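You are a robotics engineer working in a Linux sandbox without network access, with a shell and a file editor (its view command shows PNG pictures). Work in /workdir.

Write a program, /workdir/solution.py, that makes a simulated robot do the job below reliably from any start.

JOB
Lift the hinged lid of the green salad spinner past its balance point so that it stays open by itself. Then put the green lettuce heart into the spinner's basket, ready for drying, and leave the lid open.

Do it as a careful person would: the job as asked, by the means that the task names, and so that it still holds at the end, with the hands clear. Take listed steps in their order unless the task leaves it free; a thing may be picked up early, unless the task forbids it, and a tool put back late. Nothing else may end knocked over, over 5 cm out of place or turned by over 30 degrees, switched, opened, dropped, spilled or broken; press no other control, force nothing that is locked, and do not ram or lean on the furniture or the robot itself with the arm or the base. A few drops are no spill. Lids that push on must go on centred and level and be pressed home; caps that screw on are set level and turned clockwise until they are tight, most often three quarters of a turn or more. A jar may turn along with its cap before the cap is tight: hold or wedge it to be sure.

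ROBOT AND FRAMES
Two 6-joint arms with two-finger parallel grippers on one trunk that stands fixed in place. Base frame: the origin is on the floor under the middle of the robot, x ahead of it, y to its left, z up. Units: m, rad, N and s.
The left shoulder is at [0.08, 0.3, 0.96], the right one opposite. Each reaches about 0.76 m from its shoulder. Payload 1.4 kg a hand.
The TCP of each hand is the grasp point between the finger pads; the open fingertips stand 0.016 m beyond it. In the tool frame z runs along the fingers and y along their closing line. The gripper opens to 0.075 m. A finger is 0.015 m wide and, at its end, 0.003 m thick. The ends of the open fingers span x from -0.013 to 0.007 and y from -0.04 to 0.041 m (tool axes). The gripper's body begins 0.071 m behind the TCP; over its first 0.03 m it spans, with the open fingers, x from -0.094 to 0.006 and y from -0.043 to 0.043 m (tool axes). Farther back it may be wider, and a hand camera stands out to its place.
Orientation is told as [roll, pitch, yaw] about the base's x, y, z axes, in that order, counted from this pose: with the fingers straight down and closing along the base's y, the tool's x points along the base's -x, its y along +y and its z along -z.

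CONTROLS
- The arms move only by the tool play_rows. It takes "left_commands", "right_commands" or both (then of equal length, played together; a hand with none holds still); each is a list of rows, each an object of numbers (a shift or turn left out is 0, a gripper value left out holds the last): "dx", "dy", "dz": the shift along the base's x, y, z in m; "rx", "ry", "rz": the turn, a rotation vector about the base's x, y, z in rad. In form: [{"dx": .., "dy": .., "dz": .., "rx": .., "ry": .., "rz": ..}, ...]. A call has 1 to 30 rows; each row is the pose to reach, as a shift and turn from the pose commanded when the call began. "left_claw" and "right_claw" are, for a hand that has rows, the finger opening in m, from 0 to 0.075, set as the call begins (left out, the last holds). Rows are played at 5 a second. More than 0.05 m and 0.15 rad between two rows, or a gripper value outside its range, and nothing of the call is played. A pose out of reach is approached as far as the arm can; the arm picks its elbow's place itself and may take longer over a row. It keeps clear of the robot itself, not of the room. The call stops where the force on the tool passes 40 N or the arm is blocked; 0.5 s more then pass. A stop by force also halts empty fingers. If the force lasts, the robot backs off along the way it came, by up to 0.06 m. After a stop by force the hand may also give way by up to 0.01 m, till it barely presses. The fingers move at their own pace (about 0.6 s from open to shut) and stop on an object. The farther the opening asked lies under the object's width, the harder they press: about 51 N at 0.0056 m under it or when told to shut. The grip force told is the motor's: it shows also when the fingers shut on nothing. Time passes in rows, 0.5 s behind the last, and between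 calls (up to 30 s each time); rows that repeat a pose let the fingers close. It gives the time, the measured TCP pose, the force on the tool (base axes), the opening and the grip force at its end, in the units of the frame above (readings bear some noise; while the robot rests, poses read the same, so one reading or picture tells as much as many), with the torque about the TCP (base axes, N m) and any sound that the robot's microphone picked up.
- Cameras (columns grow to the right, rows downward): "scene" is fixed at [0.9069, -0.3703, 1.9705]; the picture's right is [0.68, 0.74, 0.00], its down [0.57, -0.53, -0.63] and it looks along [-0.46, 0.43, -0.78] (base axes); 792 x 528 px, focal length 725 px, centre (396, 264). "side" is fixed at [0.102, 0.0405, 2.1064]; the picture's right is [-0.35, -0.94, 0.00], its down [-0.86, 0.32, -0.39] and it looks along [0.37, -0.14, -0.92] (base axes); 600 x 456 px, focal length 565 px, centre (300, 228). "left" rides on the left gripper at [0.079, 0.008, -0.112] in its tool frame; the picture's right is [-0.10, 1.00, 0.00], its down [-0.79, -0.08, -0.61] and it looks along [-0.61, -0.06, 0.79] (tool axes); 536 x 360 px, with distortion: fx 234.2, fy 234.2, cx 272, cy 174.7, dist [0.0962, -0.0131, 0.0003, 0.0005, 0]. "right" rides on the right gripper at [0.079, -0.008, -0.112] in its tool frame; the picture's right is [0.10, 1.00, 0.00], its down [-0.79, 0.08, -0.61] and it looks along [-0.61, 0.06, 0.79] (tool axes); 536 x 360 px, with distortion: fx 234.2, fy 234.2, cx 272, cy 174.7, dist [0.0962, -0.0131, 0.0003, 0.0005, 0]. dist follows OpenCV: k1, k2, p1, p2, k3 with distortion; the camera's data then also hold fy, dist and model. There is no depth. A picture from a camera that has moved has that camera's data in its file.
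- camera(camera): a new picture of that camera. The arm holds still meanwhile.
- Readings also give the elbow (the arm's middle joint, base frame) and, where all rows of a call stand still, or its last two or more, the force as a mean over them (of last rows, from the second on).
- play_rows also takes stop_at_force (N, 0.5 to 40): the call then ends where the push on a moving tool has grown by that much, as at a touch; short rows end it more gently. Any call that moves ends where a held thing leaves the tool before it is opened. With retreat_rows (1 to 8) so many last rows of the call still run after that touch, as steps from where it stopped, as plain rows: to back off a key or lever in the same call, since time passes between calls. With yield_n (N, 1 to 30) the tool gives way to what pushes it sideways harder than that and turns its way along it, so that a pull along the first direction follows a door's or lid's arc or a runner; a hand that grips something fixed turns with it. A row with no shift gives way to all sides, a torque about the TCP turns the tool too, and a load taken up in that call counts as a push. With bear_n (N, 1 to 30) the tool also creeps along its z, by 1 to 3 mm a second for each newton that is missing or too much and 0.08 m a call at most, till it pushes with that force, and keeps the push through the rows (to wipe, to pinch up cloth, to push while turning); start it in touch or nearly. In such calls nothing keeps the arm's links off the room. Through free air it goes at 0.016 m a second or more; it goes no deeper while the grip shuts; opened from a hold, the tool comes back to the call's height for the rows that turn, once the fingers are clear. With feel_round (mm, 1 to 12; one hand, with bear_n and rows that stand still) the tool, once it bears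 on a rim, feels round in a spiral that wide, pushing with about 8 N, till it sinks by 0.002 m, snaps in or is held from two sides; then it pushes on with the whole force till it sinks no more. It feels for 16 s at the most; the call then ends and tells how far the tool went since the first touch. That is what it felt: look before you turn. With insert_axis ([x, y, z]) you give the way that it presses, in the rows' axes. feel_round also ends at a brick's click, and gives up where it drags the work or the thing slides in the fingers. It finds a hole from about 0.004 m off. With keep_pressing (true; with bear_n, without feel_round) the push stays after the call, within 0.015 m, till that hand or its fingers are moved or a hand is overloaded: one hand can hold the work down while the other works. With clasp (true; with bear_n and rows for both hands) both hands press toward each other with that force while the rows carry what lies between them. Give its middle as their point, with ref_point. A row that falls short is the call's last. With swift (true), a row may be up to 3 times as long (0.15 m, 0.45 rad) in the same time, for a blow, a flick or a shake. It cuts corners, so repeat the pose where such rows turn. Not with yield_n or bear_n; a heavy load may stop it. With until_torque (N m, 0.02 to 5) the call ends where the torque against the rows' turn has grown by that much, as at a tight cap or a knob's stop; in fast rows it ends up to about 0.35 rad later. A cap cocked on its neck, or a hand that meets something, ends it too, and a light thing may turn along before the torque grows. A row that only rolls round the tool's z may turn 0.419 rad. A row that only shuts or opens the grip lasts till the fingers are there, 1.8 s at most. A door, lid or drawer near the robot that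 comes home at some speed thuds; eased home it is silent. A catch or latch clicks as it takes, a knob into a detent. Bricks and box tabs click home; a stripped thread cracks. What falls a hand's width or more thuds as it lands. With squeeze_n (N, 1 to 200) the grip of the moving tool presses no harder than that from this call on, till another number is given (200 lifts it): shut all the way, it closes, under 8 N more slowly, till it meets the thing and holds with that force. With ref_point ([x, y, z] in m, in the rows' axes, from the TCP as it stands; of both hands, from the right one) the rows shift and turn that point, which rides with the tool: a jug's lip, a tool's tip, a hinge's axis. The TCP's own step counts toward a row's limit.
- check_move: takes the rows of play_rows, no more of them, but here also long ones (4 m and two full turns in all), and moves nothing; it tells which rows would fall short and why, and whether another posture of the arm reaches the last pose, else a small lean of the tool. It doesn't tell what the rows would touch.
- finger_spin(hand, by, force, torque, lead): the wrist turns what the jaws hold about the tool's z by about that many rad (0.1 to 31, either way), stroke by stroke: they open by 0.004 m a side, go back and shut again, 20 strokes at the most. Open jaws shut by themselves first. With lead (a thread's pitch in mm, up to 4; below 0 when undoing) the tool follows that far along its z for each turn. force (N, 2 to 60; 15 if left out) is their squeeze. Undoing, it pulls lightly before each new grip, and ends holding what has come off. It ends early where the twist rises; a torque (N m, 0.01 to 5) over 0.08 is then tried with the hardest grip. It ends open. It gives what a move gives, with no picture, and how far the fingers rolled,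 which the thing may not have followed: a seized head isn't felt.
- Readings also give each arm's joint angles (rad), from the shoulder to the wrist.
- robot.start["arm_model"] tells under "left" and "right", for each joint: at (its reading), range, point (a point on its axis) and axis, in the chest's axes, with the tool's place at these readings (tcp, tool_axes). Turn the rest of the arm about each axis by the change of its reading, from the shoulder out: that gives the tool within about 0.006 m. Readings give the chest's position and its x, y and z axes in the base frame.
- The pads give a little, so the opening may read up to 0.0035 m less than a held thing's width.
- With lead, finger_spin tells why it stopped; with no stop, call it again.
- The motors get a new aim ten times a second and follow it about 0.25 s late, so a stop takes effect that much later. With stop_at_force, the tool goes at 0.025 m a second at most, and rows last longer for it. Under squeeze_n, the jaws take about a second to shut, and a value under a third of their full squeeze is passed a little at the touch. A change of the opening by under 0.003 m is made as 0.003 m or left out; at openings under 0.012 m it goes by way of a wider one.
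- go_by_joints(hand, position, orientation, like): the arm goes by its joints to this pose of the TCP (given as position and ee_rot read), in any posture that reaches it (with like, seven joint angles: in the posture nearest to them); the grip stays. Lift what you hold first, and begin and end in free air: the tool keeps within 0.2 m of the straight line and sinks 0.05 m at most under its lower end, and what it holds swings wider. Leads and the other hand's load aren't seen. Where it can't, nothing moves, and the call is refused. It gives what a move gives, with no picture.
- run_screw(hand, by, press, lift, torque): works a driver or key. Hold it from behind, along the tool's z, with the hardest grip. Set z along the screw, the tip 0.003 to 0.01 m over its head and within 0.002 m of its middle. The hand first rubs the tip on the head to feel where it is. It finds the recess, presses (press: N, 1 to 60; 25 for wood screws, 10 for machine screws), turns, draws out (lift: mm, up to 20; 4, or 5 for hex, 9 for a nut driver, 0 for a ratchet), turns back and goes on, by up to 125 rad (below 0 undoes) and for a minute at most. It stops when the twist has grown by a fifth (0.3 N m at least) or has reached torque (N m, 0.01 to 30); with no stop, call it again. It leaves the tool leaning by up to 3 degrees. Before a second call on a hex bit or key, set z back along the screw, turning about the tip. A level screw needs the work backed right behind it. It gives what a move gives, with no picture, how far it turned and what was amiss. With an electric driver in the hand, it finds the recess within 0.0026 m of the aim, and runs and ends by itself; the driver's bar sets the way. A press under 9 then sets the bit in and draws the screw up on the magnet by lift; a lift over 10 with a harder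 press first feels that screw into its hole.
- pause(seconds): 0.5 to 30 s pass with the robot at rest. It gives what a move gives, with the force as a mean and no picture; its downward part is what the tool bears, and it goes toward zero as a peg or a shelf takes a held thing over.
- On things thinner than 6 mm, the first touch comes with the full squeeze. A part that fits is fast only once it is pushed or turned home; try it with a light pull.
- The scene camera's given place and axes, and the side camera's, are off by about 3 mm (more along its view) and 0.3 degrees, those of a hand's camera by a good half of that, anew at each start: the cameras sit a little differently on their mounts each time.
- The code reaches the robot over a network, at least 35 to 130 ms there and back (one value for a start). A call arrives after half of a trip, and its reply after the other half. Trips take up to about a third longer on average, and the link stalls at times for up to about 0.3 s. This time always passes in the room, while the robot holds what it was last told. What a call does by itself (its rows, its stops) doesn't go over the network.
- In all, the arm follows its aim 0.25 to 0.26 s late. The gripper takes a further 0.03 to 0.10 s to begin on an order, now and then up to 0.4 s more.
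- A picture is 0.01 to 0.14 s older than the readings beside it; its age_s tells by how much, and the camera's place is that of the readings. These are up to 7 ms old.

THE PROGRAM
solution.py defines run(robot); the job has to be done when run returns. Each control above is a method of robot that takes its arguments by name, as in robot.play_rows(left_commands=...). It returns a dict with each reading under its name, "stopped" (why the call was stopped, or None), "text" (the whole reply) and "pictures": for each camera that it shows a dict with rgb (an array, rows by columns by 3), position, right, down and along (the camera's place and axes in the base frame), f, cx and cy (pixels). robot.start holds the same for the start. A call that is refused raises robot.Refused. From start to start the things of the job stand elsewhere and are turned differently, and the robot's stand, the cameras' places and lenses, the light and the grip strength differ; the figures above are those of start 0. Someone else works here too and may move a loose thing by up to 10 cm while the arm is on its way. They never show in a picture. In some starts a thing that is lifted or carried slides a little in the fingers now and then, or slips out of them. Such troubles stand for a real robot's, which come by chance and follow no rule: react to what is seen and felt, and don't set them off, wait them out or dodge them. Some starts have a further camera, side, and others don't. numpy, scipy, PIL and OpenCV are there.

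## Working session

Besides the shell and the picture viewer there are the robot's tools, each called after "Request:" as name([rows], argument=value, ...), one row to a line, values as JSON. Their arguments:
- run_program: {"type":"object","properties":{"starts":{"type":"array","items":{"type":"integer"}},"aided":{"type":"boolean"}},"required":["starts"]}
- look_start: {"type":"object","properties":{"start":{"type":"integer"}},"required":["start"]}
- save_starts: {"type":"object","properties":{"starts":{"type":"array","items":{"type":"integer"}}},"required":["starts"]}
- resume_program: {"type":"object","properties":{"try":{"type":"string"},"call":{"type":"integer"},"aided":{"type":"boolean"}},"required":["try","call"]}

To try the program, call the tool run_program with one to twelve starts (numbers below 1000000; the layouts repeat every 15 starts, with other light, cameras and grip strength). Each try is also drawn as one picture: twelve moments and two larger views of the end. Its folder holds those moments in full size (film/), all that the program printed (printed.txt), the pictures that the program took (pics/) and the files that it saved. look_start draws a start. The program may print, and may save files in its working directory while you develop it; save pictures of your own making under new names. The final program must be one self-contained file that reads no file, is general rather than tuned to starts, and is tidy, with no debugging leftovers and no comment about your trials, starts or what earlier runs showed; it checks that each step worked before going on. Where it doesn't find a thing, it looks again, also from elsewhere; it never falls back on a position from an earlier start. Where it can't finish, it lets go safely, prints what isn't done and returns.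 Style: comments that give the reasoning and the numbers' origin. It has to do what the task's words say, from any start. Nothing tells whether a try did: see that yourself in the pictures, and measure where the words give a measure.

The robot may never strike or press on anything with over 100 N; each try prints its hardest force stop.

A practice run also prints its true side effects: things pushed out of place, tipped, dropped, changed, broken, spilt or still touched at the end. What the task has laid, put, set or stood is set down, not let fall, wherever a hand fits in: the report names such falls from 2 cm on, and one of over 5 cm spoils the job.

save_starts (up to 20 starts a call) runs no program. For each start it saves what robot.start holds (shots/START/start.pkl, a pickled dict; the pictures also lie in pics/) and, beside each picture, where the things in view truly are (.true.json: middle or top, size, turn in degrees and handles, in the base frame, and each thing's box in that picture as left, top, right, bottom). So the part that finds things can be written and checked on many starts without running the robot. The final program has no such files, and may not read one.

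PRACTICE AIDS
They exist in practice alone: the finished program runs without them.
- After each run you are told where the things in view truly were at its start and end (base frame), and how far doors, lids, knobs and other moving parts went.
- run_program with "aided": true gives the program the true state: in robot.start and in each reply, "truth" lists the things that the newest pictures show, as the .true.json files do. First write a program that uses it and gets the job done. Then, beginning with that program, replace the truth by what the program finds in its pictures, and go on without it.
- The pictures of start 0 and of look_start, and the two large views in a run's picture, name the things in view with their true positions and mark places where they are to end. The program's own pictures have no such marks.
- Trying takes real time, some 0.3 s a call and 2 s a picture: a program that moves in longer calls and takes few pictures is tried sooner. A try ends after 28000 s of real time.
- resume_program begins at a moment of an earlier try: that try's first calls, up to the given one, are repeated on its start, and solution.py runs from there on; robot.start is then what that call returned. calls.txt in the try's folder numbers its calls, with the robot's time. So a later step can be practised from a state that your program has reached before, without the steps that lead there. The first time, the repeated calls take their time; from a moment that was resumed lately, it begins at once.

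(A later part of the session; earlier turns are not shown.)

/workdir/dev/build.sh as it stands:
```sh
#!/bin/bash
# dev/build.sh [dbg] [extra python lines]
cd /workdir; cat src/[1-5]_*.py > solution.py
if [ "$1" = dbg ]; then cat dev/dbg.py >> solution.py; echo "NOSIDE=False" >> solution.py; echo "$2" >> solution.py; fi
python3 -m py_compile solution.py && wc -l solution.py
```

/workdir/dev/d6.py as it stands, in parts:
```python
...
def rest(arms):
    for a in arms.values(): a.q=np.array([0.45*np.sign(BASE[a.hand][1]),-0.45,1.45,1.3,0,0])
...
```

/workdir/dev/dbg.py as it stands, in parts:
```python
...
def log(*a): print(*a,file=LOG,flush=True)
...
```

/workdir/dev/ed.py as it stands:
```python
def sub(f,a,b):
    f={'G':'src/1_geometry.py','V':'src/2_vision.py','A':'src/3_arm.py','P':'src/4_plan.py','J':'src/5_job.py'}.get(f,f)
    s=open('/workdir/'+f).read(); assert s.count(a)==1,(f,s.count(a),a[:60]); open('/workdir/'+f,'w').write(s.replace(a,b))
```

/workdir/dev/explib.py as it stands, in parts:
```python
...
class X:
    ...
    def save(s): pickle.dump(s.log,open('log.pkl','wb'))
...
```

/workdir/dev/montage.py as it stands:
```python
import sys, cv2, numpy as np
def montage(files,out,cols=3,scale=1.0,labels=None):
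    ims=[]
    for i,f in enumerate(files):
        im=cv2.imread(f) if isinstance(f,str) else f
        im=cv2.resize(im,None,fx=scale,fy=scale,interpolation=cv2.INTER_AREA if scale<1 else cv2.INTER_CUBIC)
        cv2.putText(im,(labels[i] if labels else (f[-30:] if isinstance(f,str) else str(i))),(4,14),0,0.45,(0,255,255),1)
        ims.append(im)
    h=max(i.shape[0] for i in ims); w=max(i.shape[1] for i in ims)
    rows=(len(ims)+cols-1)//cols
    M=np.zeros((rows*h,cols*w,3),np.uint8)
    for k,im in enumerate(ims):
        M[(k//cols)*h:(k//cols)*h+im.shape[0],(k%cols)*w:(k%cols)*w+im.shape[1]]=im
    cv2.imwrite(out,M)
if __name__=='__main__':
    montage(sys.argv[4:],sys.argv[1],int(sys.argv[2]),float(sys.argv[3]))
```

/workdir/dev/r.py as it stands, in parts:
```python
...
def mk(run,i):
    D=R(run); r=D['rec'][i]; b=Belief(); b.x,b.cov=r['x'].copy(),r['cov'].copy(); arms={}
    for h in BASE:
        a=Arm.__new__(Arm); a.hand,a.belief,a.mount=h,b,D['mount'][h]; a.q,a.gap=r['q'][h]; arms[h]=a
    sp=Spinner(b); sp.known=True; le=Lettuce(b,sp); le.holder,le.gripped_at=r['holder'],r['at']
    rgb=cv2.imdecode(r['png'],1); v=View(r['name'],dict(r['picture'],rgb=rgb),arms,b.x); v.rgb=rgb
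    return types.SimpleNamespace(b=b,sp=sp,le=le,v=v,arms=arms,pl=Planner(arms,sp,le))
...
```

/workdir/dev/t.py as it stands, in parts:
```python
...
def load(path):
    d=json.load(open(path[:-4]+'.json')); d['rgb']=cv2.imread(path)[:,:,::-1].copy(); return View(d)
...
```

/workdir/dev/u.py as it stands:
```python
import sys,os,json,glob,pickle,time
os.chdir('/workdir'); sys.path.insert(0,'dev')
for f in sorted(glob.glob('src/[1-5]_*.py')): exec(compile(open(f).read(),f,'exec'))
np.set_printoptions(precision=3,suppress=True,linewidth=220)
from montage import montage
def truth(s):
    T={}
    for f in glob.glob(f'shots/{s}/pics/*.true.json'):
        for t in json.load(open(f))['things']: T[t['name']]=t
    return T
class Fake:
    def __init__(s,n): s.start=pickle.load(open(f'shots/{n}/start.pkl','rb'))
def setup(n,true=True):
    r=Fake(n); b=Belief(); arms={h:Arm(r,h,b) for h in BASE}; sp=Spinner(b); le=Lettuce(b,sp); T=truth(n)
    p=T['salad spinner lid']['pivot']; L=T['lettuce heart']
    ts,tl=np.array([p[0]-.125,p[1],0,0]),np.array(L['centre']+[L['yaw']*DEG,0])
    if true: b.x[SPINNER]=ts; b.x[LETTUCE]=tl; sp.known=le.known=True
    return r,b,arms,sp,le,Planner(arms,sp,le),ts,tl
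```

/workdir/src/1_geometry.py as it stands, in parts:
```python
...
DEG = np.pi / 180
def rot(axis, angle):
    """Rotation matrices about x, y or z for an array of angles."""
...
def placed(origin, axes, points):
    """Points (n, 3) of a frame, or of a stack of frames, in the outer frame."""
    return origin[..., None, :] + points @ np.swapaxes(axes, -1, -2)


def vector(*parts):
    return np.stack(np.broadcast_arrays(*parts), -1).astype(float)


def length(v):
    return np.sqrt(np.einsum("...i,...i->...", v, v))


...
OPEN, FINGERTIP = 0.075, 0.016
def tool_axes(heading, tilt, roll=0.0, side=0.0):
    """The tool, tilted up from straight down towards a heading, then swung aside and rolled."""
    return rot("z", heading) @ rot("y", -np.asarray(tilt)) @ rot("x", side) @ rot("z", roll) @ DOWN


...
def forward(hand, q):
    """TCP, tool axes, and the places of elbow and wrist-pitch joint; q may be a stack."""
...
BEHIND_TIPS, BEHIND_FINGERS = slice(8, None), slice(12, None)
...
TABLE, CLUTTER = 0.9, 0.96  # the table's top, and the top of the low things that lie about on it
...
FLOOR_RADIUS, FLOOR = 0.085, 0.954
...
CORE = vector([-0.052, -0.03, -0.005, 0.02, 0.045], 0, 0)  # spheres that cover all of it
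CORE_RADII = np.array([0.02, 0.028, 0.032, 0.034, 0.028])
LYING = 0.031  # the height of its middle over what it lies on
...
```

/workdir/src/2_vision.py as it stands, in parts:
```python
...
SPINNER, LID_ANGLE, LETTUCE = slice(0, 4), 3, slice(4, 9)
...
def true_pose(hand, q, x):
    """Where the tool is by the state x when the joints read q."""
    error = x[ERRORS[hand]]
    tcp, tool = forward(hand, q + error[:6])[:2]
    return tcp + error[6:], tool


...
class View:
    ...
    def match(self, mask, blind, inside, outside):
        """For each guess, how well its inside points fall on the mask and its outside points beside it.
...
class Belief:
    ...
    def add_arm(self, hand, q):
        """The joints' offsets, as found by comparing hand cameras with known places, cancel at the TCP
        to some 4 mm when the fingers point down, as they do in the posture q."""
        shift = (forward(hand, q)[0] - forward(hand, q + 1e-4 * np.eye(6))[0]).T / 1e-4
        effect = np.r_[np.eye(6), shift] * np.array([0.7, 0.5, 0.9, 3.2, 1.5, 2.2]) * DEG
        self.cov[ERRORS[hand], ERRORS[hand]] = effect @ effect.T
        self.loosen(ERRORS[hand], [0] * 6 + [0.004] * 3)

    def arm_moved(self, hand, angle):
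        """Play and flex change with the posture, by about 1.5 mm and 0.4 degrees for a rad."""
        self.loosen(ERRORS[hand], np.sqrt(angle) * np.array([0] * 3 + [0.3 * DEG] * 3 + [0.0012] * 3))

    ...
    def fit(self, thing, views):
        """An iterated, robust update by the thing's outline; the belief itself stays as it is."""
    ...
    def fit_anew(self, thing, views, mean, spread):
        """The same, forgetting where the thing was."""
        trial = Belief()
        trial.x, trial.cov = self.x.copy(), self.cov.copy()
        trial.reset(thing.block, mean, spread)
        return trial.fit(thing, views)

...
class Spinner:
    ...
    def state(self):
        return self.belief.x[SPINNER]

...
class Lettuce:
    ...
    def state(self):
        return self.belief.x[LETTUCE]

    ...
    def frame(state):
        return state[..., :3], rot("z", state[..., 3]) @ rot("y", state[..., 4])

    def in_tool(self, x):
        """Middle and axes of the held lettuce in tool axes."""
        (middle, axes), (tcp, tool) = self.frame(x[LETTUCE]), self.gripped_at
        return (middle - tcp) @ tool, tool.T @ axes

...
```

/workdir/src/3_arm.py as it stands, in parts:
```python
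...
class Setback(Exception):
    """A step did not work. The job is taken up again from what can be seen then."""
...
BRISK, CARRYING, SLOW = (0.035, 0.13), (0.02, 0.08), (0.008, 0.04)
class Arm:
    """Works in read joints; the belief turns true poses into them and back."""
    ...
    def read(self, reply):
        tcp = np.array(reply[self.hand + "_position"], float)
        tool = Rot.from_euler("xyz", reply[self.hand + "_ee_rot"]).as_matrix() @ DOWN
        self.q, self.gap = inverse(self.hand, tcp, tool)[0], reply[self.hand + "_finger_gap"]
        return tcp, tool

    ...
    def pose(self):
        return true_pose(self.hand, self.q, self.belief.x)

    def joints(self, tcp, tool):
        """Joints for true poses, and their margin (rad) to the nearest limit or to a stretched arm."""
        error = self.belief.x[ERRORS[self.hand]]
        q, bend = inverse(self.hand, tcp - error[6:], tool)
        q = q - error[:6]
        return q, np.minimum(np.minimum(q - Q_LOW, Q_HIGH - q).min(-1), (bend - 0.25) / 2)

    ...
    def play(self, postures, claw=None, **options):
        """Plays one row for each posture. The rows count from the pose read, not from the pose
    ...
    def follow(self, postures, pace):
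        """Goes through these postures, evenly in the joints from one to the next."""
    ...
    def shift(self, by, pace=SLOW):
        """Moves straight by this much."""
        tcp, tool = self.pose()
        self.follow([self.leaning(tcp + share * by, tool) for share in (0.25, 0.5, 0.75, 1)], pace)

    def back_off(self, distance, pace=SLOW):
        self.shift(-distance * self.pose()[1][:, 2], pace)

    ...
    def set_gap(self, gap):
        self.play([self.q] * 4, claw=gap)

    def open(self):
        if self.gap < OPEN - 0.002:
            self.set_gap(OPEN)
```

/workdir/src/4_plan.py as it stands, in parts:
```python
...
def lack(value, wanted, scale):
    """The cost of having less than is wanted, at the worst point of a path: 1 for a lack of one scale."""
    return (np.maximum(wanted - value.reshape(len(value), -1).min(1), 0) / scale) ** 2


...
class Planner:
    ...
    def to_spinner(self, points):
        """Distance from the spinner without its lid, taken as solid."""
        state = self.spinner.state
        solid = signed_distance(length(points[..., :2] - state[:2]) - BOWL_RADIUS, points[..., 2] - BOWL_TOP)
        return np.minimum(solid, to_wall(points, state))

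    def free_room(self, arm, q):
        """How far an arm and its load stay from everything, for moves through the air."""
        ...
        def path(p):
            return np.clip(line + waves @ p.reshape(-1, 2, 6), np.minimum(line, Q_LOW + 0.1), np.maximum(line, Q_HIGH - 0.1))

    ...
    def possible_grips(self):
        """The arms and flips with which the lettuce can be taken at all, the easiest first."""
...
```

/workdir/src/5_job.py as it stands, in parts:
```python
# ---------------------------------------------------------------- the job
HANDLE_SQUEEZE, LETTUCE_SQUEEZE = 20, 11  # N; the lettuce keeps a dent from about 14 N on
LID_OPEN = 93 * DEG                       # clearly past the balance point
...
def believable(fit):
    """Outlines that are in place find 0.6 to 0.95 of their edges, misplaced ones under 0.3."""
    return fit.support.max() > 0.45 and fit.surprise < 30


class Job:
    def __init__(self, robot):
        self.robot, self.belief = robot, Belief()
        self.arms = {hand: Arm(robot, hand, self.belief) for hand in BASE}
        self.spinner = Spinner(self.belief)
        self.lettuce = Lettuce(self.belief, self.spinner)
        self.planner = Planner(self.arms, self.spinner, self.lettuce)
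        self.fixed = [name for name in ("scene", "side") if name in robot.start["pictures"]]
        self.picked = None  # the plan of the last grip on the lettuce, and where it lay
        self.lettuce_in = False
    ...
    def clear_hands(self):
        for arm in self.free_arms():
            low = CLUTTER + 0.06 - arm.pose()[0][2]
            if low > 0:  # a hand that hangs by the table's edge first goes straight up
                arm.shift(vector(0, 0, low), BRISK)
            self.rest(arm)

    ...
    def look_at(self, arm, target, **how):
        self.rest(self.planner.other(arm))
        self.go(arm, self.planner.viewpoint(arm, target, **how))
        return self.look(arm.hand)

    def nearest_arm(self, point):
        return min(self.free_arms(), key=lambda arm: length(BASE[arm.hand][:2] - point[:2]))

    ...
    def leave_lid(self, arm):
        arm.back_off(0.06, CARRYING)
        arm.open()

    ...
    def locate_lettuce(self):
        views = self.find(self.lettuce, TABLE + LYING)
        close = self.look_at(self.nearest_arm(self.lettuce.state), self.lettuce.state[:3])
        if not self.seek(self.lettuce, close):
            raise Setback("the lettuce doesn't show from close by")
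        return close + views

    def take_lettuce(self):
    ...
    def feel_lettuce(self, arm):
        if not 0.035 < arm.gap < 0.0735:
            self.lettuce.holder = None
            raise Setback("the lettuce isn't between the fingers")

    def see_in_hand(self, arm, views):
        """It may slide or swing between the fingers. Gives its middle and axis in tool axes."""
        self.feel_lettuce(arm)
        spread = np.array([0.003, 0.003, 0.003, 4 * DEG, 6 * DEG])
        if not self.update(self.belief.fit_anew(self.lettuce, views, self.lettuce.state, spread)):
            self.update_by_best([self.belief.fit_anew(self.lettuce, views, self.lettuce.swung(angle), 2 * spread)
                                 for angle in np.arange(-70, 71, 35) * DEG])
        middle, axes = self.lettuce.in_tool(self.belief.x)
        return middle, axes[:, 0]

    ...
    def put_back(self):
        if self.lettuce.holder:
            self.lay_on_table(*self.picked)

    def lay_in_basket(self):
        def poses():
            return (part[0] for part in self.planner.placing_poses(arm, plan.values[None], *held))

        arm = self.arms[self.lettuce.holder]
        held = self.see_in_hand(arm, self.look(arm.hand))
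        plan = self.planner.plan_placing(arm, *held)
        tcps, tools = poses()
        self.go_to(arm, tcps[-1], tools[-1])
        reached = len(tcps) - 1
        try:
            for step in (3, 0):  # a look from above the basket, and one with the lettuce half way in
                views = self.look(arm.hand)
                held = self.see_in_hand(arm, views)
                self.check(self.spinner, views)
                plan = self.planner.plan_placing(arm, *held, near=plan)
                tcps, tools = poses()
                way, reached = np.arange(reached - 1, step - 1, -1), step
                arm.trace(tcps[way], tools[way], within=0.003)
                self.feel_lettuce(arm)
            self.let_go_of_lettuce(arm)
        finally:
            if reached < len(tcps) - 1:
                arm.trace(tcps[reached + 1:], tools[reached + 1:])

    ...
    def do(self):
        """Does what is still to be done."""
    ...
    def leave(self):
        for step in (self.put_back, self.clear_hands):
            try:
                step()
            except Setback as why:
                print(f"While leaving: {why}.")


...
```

```bash
cd /workdir && python3 - <<'E'
import sys; sys.path.insert(0,'dev')
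from ed import sub
sub('P','''            core = placed(*self.lettuce.in_tool(arm.belief.x), CORE)
            centres = np.concatenate([centres, placed(*true_pose(arm.hand, q, arm.belief.x), core)], -2)
            radii = np.r_[radii, CORE_RADII]
''','''            tcp, tool = true_pose(arm.hand, q, arm.belief.x)
            core = placed(tcp, tool, placed(*self.lettuce.in_tool(arm.belief.x), CORE))
            hanging = tcp[..., None, :] - (0, 0, 0.04)  # where its leafy end gets to if it swings down
            centres, radii = np.concatenate([centres, core, hanging], -2), np.r_[radii, CORE_RADII, 0.022]
''')
# chunks: re-sample from where the arm is
sub('A','''        for first in range(0, len(postures), 30):
            before = self.q
            here, tool = forward(self.hand, before)[:2]
            tcps, tools = forward(self.hand, np.array(postures[first:first + 30]))[:2]
            steps = np.c_[tcps - here, Rot.from_matrix(tools @ tool.T).as_rotvec()]
            rows = [dict(zip(("dx", "dy", "dz", "rx", "ry", "rz"), step)) for step in steps.tolist()]
            try:
                reply = self.robot.play_rows(**{self.hand + "_commands": rows}, **options)
            except self.robot.Refused as why:
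                raise Setback(f"a move of the {self.hand} arm was refused: {why}")
            self.read(reply)
            self.belief.arm_moved(self.hand, length(self.q - before))
            if reply["stopped"]:
                raise Setback(f"the {self.hand} arm was stopped: {reply['stopped']}")
''','''        before = self.q
        here, tool = forward(self.hand, before)[:2]
        tcps, tools = forward(self.hand, np.array(postures))[:2]
        steps = np.c_[tcps - here, Rot.from_matrix(tools @ tool.T).as_rotvec()]
        rows = [dict(zip(("dx", "dy", "dz", "rx", "ry", "rz"), step)) for step in steps.tolist()]
        try:
            reply = self.robot.play_rows(**{self.hand + "_commands": rows}, **options)
        except self.robot.Refused as why:
            raise Setback(f"a move of the {self.hand} arm was refused: {why}")
        self.read(reply)
        self.belief.arm_moved(self.hand, length(self.q - before))
        if reply["stopped"]:
            raise Setback(f"the {self.hand} arm was stopped: {reply['stopped']}")
        self.lead = self.lead + postures[-1] - self.q
''')
sub('A','''        self.play(np.stack([np.interp(at, rows, joint) for joint in fine.T], 1))
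''','''        way = np.stack([np.interp(at, rows, joint) for joint in fine.T], 1)
        self.play(way[:30])  # a call takes no more rows
        if len(way) > 30:
            self.follow(way[30:], pace)
''')
sub('A','''        belief.add_arm(hand, self.q)
''','''        self.lead = np.zeros(6)  # how far the command has got ahead of the joints since the start
        belief.add_arm(hand, self.q)
''')
sub('A','''    def grip(self, force):''','''    def relax(self, lead):
        """Takes back the lead that the command has gained by pushing. Otherwise the wound-up joints
        would go on pushing while the hand draws back."""
        self.follow([self.q + lead - self.lead], SLOW)

    def grip(self, force):''')
sub('J','''        angles = np.arange(self.spinner.state[3], aim, 6 * DEG)[1:]
''','''        angles, lead = np.arange(self.spinner.state[3], aim, 6 * DEG)[1:], arm.lead
''')
sub('J','''        finally:
            self.leave_lid(arm)
        self.rest(arm)
''','''        finally:
            arm.relax(lead)
            self.leave_lid(arm)
        self.rest(arm)
''')
E
cat > dev/dry.py <<'E'
# kinematic dry run: perfect arms, no vision. usage: dry.py layouts [dx dy dyaw of the spinner] 
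from u import *
class Ref(Exception): pass
class Sim:
    Refused=Ref
    def __init__(s,n):
        s.start=pickle.load(open(f'shots/{n}/start.pkl','rb')); s.r={k:v for k,v in s.start.items() if k!='pictures'}; s.rows=0; s.job=None; s.next_gap=None
    def play_rows(s,**k):
        h='left' if 'left_commands' in k else 'right'; rows=k[h+'_commands']; assert len(rows)<=30; s.rows+=len(rows)+3
        d=np.array([[r[x] for x in('dx','dy','dz','rx','ry','rz')] for r in rows]); d0=np.r_[np.zeros((1,6)),d]
        R=Rot.from_rotvec(d0[:,3:])
        assert length(np.diff(d0[:,:3],axis=0)).max()<=.05 and (R[1:]*R[:-1].inv()).magnitude().max()<=.15
        s.r[h+'_position']=np.array(s.r[h+'_position'])+d[-1,:3]
        s.r[h+'_ee_rot']=(R[-1]*Rot.from_euler('xyz',s.r[h+'_ee_rot'])).as_euler('xyz')
        if h+'_claw' in k: s.r[h+'_finger_gap']={HANDLE_SQUEEZE:.05,LETTUCE_SQUEEZE:.062}.get(k.get('squeeze_n'),k[h+'_claw'])
        s.r['stopped']=None; return s.r
class Dry(Job):
    def __init__(s,n,ts=None,tl=None,verbose=True):
        r=Sim(n); Job.__init__(s,r); *_,a,b=setup(n); s.ts=a if ts is None else ts(a); s.tl=b if tl is None else tl(b); s.worst=(1,''); s.notes=[]; s.turns=0; s.v=verbose
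        rt=s.planner.route
        def route(arm,goal):
            t=time.process_time(); way=rt(arm,goal); c=np.r_[[arm.q],way]; fine=np.linspace(c[:-1],c[1:],4 if len(way)>1 else 60,axis=1).reshape(-1,6); room=s.planner.free_room(arm,fine)
            m=room.min()-min(room[0],room[-1],.04)
            if m<s.worst[0]: s.worst=(m,'%s %s min %.0f ends %.0f %.0f'%(sys._getframe(3).f_code.co_name,sys._getframe(2).f_code.co_name,room.min()*1e3,room[0]*1e3,room[-1]*1e3))
            return way
        s.planner.route=route
        pp=s.planner.plan_picking
        def plan_picking(g): p=pp(g); s.notes.append('pick %s %.1f'%(p.arm.hand[0],p.cost)); return p
        s.planner.plan_picking=plan_picking
        po=s.planner.plan_opening
        def plan_opening(): p=po(); s.notes.append('lift %s %.1f push %.1f'%(p[0].arm.hand[0],p[0].cost,p[1].cost)); return p
        s.planner.plan_opening=plan_opening
        s.lettuce.clutter=lambda v:(lambda at:0*at[...,0])
        s.belief.x[SPINNER]=s.ts
    def look(s,*a): return []
    def check(s,*a):
        if sys._getframe(1).f_code.co_name=='push_lid_over': s.belief.x[3]=98*DEG
    def seek(s,thing,views):
        if thing is s.lettuce: s.belief.x[LETTUCE]=s.tl
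        return True
    def find_spinner(s): s.spinner.known=True
    def see_in_hand(s,arm,views): m,a=s.lettuce.in_tool(s.belief.x); return m,a[:,0]
    def lay_on_table(s,plan,there): Job.lay_on_table(s,plan,there); s.tl=there; s.notes.append('turn %s %.1f'%(plan.arm.hand[0],plan.cost))
    def let_go_of_lettuce(s,arm):
        s.lettuce_done=sys._getframe(1).f_code.co_name=='lay_in_basket'; Job.let_go_of_lettuce(s,arm)
    def look_into_basket(s):
        middle=vector(*s.spinner.state[:2],FLOOR+2*LYING); s.look_at(s.nearest_arm(middle),middle,steep=60*DEG); s.lettuce_in=getattr(s,'lettuce_done',False)
def go(tag,j):
    t=time.process_time()
    try: j.do(); j.leave(); res='ok'
    except Setback as e: res='!! %s'%e
    print(tag,res,'; '.join(j.notes),'| %.0fs cpu %.0fs worst %.0f %s'%(j.robot.rows*.2,time.process_time()-t,j.worst[0]*1e3,j.worst[1]),flush=True)
if __name__=='__main__':
    for n in eval(sys.argv[1]): go(n,Dry(n))
E
cd dev && (python3 dry.py 'range(0,15,2)' > /tmp/a.txt 2>&1 & python3 dry.py 'range(1,15,2)' > /tmp/b.txt 2>&1; wait; cat /tmp/a.txt /tmp/b.txt)
```

```text
0 ok lift l 0.3 push 0.6; pick l 6.6; turn l 1.6; pick l 2.9 | 120s cpu 23s worst -0 let_go_of_handle rest min 35 ends 35 213
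2 ok lift l 0.3 push 0.5; pick l 9.4; turn l 4.1; pick r 2.4 | 132s cpu 26s worst -1 let_go_of_handle rest min 34 ends 35 213
4 ok lift l 0.3 push 0.5; pick l 3.2 | 93s cpu 13s worst -1 let_go_of_handle rest min 34 ends 35 213
src/3_arm.py:86: UserWarning: Gimbal lock detected. Setting third angle to zero since it is not possible to uniquely determine all angles.
  self.play(way[:30])  # a call takes no more rows
src/3_arm.py:122: UserWarning: Gimbal lock detected. Setting third angle to zero since it is not possible to uniquely determine all angles.
  self.play([self.q] * 10, claw=0.0, squeeze_n=force)
6 ok lift l 7.8 push 0.6; pick r 2.9 | 101s cpu 16s worst -3 let_go_of_handle rest min 13 ends 16 213
8 ok lift l 0.3 push 0.5; pick l 2.7 | 92s cpu 12s worst -1 let_go_of_handle rest min 34 ends 35 213
10 ok lift l 0.4 push 0.5; pick l 11.4; turn l 2.6; pick r 1.6 | 128s cpu 27s worst -2 let_go_of_handle rest min 32 ends 34 213
12 ok lift r 0.3 push 0.9; pick l 17.3; turn l 10.9; pick r 1.1 | 126s cpu 25s worst -2 push_lid_over rest min 22 ends 23 213
14 ok lift l 0.3 push 0.6; pick l 3.6 | 95s cpu 14s worst -0 let_go_of_handle rest min 35 ends 35 213
1 ok lift l 0.3 push 0.5; pick l 9.2; turn l 4.4; pick r 3.7 | 131s cpu 25s worst -2 pick go_to min 20 ends 213 22
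3 ok lift l 0.3 push 0.5; pick l 2.3 | 92s cpu 11s worst -1 let_go_of_handle rest min 34 ends 35 213
5 ok lift l 0.3 push 0.5; pick l 2.9 | 91s cpu 12s worst -1 let_go_of_handle rest min 34 ends 35 213
7 ok lift l 0.3 push 0.5; pick l 2.6 | 93s cpu 13s worst -1 let_go_of_handle rest min 34 ends 35 213
9 ok lift l 0.3 push 0.5; pick l 3.1 | 91s cpu 11s worst -1 let_go_of_handle rest min 34 ends 35 213
11 ok lift r 0.3 push 0.9; pick r 1.3 | 98s cpu 13s worst -4 pick go_to min 36 ends 213 43
13 ok lift l 0.3 push 0.5; pick l 3.6 | 92s cpu 12s worst -1 let_go_of_handle rest min 34 ends 35 213
```

```bash
cd /workdir && cat > dev/d7.py <<'E'
# map of where a grip exists: for each place 8 yaws; digit = cost class of the easiest grip
from u import *
r,b,arms,sp,le,pl,ts,tl=setup(0); b.x[SPINNER]=(0.55,0,0,98*DEG)
for x in eval(sys.argv[1]):
    line='%.2f '%x
    for y in (0.42,0.32,0.24,0.19,0.165,0.1,0.0):
        if np.hypot(x-.55,y)<0.16: line+='         '; continue
        for yaw in np.arange(8)*45*DEG:
            b.x[LETTUCE]=(x,y,TABLE+LYING,yaw,0)
            if (pl.to_spinner(placed(*le.frame(le.state),CORE))-CORE_RADII).min()<0: line+='_'; continue
            try: c=pl.possible_grips()[0].cost; line+='.' if c<3 else 'o' if c<10 else 'O'
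            except Setback: line+='#'
        line+=' '
    print(line,flush=True)
E
cd dev; (python3 d7.py '(0.78,0.73,0.68,0.62)' > /tmp/a.txt & python3 d7.py '(0.55,0.48,0.42,0.36)' >/tmp/b.txt; wait; echo "     y=.42    .32      .24      .19      .165     .1       0"; cat /tmp/a.txt /tmp/b.txt)
```

```text
     y=.42    .32      .24      .19      .165     .1       0
0.78 OO###### OO#####O O######O O######O #######O ######## ######## 
0.73 .o#OoO#O .o#OoO#o .O#oo##o .##oo##o o##Oo##o #######O _###_### 
0.68 ..Oo..Oo ..O...O. .OO..OO. .#O..OO. o#O.o#O. ___O___O          
0.62 ..o...o. ..o...o. ..o...o. .Oo..Oo. O__oo__.                   
0.55 ........ ........ ........ .._..._. O___O___                   
0.48 ........ ........ ........ ........ ..__o.__                   
0.42 ........ ........ ........ ........ ........ _o___O__          
0.36 ........ ........ ........ ........ ........ ........ _..._... 
```

```bash
cd /workdir && cp -r src /tmp/src_bak && python3 - <<'E'
import sys; sys.path.insert(0,'dev')
from ed import sub
sub('P','''    PICKING = [(-0.016, 0.0), (-35 * DEG, 60 * DEG), (-30 * DEG, 30 * DEG),  # along its axis, pitch, roll''',
'''    PICKING = [(-0.02, 0.0), (-35 * DEG, 70 * DEG), (-45 * DEG, 45 * DEG),   # along its axis, pitch, roll''')
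sub('P','''        """TCP and tool axes in the lettuce's frame. p[4] turns the camera to the stem (0) or away (pi)."""
        tool = rot("x", p[:, 2]) @ tool_axes(p[:, 4], p[:, 1])
        return vector(p[:, 0], 0, 0) - 0.002 * tool[..., 2], tool
''','''        """TCP and tool axes in the lettuce's frame. p[4] turns the camera to the stem (0) or away (pi).
        A rolled hand grips less deeply, or its lower finger would meet the table."""
        tool = rot("x", p[:, 2]) @ tool_axes(p[:, 4], p[:, 1])
        return vector(p[:, 0], 0, 0) - (0.002 + 0.01 * np.abs(p[:, 2:3])) * tool[..., 2], tool
''')
sub('P','''        return (lack(margin, 0.1, 0.03) + lack(height[..., :-4], TABLE + 0.012, 0.003) + lack(to_spinner, 0.02, 0.006)
                + lack(to_lettuce''','''        return (lack(margin, 0.1, 0.03) + lack(height[..., BEHIND_FINGERS][..., :-4], TABLE + 0.012, 0.003)
                + lack(height[..., :BEHIND_FINGERS.start], TABLE + 0.01, 0.004) + lack(to_spinner, 0.02, 0.006)
                + lack(to_lettuce''')
E
cd dev; (python3 d7.py '(0.78,0.73)' > /tmp/a.txt & python3 d7.py '(0.68,0.62)' >/tmp/b.txt; wait; echo "     y=.42    .32      .24      .19      .165     .1       0"; cat /tmp/a.txt /tmp/b.txt)
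```

```text
     y=.42    .32      .24      .19      .165     .1       0
0.78 OO#OOO#O oO#OOO#O OO#O#O#o O##OO##O O##O###O ######## ######## 
0.73 .oOoooOo .oOoooOo .oOoooO. .OOooOO. .OOooOOo O#####OO _###_### 
0.68 ..o...o. ..o...o. ..o...o. .oo..oo. .Oo..Oo. ___O___O          
0.62 ........ ........ ........ .o...o.. o__..__.                   
```

```bash
cd /workdir && cat dev/d5.py; cat dev/sum.py
```

```text
from r import *
import re
rng=np.random.default_rng(0); rows=[]
for d in sorted(glob.glob('/workdir/runs/012_*'))+sorted(glob.glob('/workdir/runs/009_*')):
    run=d.split('/')[-1]; seen=set(); step=''
    for l in open(d+'/log.txt'):
        if l[0]!=' ': step=l.split()[0]
        m=re.match(r"  fit \d+ lettuce \[\('(left|right)', (\d+)\)\]",l)
        if m and step in('pick','lay_in_basket','lay_on_table') and m[2] not in seen:
            seen.add(m[2]); M=mk(run,int(m[2])); b=M.b
            if step=='pick':
                f=b.fit(M.le,[M.v]); bad=[]
                for k in range(3):
                    x=b.x.copy(); a=rng.uniform(0,6.28); dd=(0.02,0.04,0.08)[k]; b.x[4:6]+=dd*np.array([np.cos(a),np.sin(a)]); g=b.fit(M.le,[M.v]); b.x=x
                    rel=length((g.x[4:7]-true_pose(M.v.name,M.v.joints[M.v.name],g.x)[0])-(f.x[4:7]-true_pose(M.v.name,M.v.joints[M.v.name],f.x)[0]))
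                    if believable(g) and rel>0.008: bad.append('%d:%.2f/%.0f e%.0f'%(dd*1e3,g.support[0],g.surprise,rel*1e3))
                rows.append((0,f.support[0])); print(run[2:],m[2],'pick %.2f'%f.support[0],bad) if bad or f.support[0]<.55 else 0
            else:
                sp=np.array([0.003,0.003,0.003,4*DEG,6*DEG]); fs=[b.fit_anew(M.le,[M.v],M.le.swung(a*DEG),sp*1.5) for a in (0,-35,35,70,100)]
                rows.append((1,fs[0].support[0])); print(run[2:],m[2],'held',' '.join('%.2f(%.0f)'%(f.support[0],(f.x[8]-b.x[8])/DEG) for f in fs))
rows=np.array(rows); print('mean pick',rows[rows[:,0]==0,1].mean(),'held',rows[rows[:,0]==1,1].mean())
import sys,glob,re,numpy as np
for d in sorted(sum((glob.glob('/workdir/runs/%s*'%a) for a in sys.argv[1:]),[])):
    try: L=open(d+'/log.txt').read().split('\n')
    except: continue
    out=[]; step=''; low=[]; big=[]; gaps=[]
    for l in L:
        if l and not l.startswith(' '): step=l.split()[0]
        if '!!' in l or 'Error' in l or 'Traceback' in l: out.append(l.strip()[:110])
        m=re.match(r'  fit (\d+) (\w\w\w).*sup \[([^\]]*)\] sur (\d+)',l)
        if m:
            s=np.array(m[3].split(),float)
            if (s.max()<0.55 and step!='locate_lettuce') or int(m[4])>10: low.append('%s:%s %s %.2f/%s'%(m[1],m[2],step[:9],s.max(),m[4]))
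        m=re.match(r'   plan_(picking|turning) (\w)\w+ cost (\S+)',l)
        if m: out.append('%s %s %s'%(m[1][:4],m[2],m[3]))
        m=re.match(r'      held (\[.*?\]) (\[.*?\]) margin \S+ (.*)',l)
        if m and step=='lay_in_basket': out.append('held%s %.0f %s'%(re.sub(r'[ .]+',' ',m[1]),np.degrees(np.arcsin(np.clip(float(m[2][1:-1].split()[2]),-1,1))),m[3].replace('room','r').replace('let','l').replace('sink','s')))
        m=re.match(r'    play (\w) (\d+) t (\S+) at .* err \[([^\]]*)\] \S+ gap (\S+)',l)
        if m:
            e=np.linalg.norm(np.array(m[4].split(),float))
            if e>14 and step not in('push_lid_over',): big.append('%s@%s %.0f'%(step[:9],m[3],e))
            if step in('pick','lay_in_basket','lay_on_table') and float(m[5])<.074 and (not gaps or gaps[-1]!=m[5]): gaps.append(m[5])
        if 'share' in l: out.append(l.strip())
    print('==',d.split('/')[-1],'; '.join(out)); print('   low',low,'big',big,'gaps',' '.join(gaps))
```

```bash
cd /workdir && cat > dev/d8.py <<'E'
# moved lettuce: what the first and later looks of pick make of it
from r import *
import re
rng=np.random.default_rng(int(sys.argv[2])); res=[]
def rel(M,x): return x[4:7]-true_pose(M.v.name,M.v.joints[M.v.name],x)[0]
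for d in sorted(glob.glob('/workdir/runs/%s*'%sys.argv[1])):
    run=d.split('/')[-1]; seen=set(); step=''; k=0
    for l in open(d+'/log.txt'):
        if l[0]!=' ': step=l.split()[0]; k=0
        m=re.match(r"  fit \d+ lettuce \[\('(left|right)', (\d+)\)\]",l)
        if m and step=='pick' and m[2] not in seen:
            seen.add(m[2]); M=mk(run,int(m[2])); b=M.b; x0=b.x.copy(); f=b.fit(M.le,[M.v])
            for dd in (0,0.015,0.025,0.04,0.07):
                a=rng.uniform(0,6.28); b.x=x0.copy(); b.x[4:6]+=dd*np.array([np.cos(a),np.sin(a)]); b.x[7]+=rng.uniform(-1,1)*dd*5
                g=b.fit(M.le,[M.v]); h=b.fit_anew(M.le,[M.v],M.le.state,(0.015,0.015,0.002,8*DEG,2*DEG))
                res.append((k,dd,g.support[0],believable(g),length(rel(M,g.x)-rel(M,f.x)),h.support[0],believable(h),length(rel(M,h.x)-rel(M,f.x)),length(h.x[4:6]-b.x[4:6])))
            k+=1
np.save('/tmp/d8_%s.npy'%sys.argv[1],np.array(res,float))
E
cd dev; (python3 d8.py 013 0 & python3 d8.py 012 1; wait); python3 - <<'E'
import numpy as np
r=np.r_[np.load('/tmp/d8_013.npy'),np.load('/tmp/d8_012.npy')]
for k in range(3):
  for dd in np.unique(r[:,1]):
    s=r[(r[:,0]==k)&(r[:,1]==dd)]; n=len(s)
    t=s[:,3]>0; use=(s[:,5]>s[:,2]+0.08)&(s[:,6]>0); acc=t|use; err=np.where(use,s[:,7],s[:,4])
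    print(k,dd,'n',n,'| tight acc %d bad %d'%(t.sum(),(t&(s[:,4]>.008)).sum()),'| both acc %d bad %d used %d'%(acc.sum(),(acc&(err>.008)).sum(),use.sum()),'worst %.0f'%(err[acc].max()*1e3 if acc.any() else 0),'| loose alone: err max %.0f'%(s[s[:,6]>0,7].max(initial=0)*1e3))
E
```

```text
0 0.0 n 23 | tight acc 23 bad 0 | both acc 23 bad 2 used 4 worst 13 | loose alone: err max 13
0 0.015 n 23 | tight acc 16 bad 8 | both acc 23 bad 5 used 14 worst 14 | loose alone: err max 17
0 0.025 n 23 | tight acc 8 bad 6 | both acc 22 bad 7 used 18 worst 15 | loose alone: err max 15
0 0.04 n 23 | tight acc 2 bad 2 | both acc 14 bad 8 used 14 worst 37 | loose alone: err max 37
0 0.07 n 23 | tight acc 1 bad 1 | both acc 4 bad 4 used 3 worst 74 | loose alone: err max 55
1 0.0 n 23 | tight acc 23 bad 0 | both acc 23 bad 1 used 5 worst 14 | loose alone: err max 14
1 0.015 n 23 | tight acc 7 bad 7 | both acc 23 bad 5 used 20 worst 15 | loose alone: err max 15
1 0.025 n 23 | tight acc 1 bad 1 | both acc 16 bad 3 used 16 worst 16 | loose alone: err max 16
1 0.04 n 23 | tight acc 0 bad 0 | both acc 11 bad 9 used 11 worst 39 | loose alone: err max 39
1 0.07 n 23 | tight acc 0 bad 0 | both acc 1 bad 1 used 1 worst 58 | loose alone: err max 58
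2 0.0 n 23 | tight acc 23 bad 0 | both acc 23 bad 1 used 1 worst 11 | loose alone: err max 11
2 0.015 n 23 | tight acc 2 bad 2 | both acc 23 bad 0 used 23 worst 7 | loose alone: err max 7
2 0.025 n 23 | tight acc 2 bad 2 | both acc 11 bad 2 used 11 worst 43 | loose alone: err max 43
2 0.04 n 23 | tight acc 1 bad 1 | both acc 10 bad 7 used 10 worst 48 | loose alone: err max 48
2 0.07 n 23 | tight acc 0 bad 0 | both acc 2 bad 2 used 2 worst 43 | loose alone: err max 43
```

```bash
cd /workdir && python3 - <<'E'
import sys; sys.path.insert(0,'dev')
from ed import sub
sub('J','HANDLE_SQUEEZE, LETTUCE_SQUEEZE = 20, 11','HANDLE_SQUEEZE, LETTUCE_SQUEEZE = 30, 11')
sub('J','''        close = self.look_at(self.nearest_arm(self.lettuce.state), self.lettuce.state[:3])
        if not self.seek(self.lettuce, close):
            raise Setback("the lettuce doesn't show from close by")
        return close + views
''','''        views += self.look_at(self.nearest_arm(self.lettuce.state), self.lettuce.state[:3])
        if not self.seek(self.lettuce, views):  # all views together tell best which end is the stem
            raise Setback("the views of the lettuce don't agree")
        return views
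''')
sub('J','''        if not 0.035 < arm.gap < 0.0735:
''','''        if not holds_lettuce(arm):
''')
sub('J','''class Job:
''','''def holds_lettuce(arm):
    """It is 0.04 m wide near its stem and 0.07 m at the most."""
    return 0.035 < arm.gap < 0.0735


class Job:
''')
sub('J','''        if self.lettuce.holder:
            self.feel_lettuce(self.arms[self.lettuce.holder])
        self.clear_hands()
''','''        self.feel_again()
        self.clear_hands()
''')
sub('J','''    def see_in_hand(self''','''    def feel_again(self):
        """After a move that was stopped: jaws that have lost the lettuce take a moment to shut."""
        arm = self.arms.get(self.lettuce.holder)
        if arm:
            arm.hold_still()
            if not holds_lettuce(arm):
                self.lettuce.holder = None

    def see_in_hand(self''')
sub('J','''    def lay_in_basket(self):''','''    def set_down_here(self):
        """The last resort of a hand that can't take the lettuce back."""
        arm = self.arms.get(self.lettuce.holder)
        if arm:
            try:
                arm.shift(vector(0, 0, TABLE + LYING - arm.pose()[0][2]))
            finally:
                self.let_go_of_lettuce(arm)
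                arm.back_off(0.06, CARRYING)

    def lay_in_basket(self):''')
sub('J','for step in (self.put_back, self.clear_hands):','for step in (self.feel_again, self.put_back, self.set_down_here, self.clear_hands):')
sub('A','''    def grip(self, force):''','''    def hold_still(self):
        self.play([self.q] * 5)

    def grip(self, force):''')
E
cat >> dev/dbg.py <<'E'
# own tests of the recoveries
DROP=None; SHIFT={}
_follow=Arm.follow
def follow(s,postures,pace):
    global DROP
    names=[sys._getframe(i).f_code.co_name for i in range(1,4)]
    if DROP is not None and names==['go','go_to','lay_in_basket']:
        k=max(1,int(len(postures)*DROP)); DROP=None; _follow(s,postures[:k],pace); log('  DROP at',s.pose()[0]); s.set_gap(OPEN); s.set_gap(0.0); raise Setback('test drop')
    _follow(s,postures,pace)
import sys
Arm.follow=follow
def _shifter(name):
    g=getattr(Job,name)
    def w(s,*a,**k):
        if name in SHIFT:
            i,d=SHIFT.pop(name); s.belief.x[i:i+len(d)]+=d; log('  SHIFT',name,i,d)
        return g(s,*a,**k)
    setattr(Job,name,w)
for n in 'take_handle reach_under_lid pick lay_in_basket survey_lid'.split(): _shifter(n)
E
dev/build.sh dbg "DROP=float(np.random.default_rng().uniform(0.35,0.75))"
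```

```text
1595 solution.py
```

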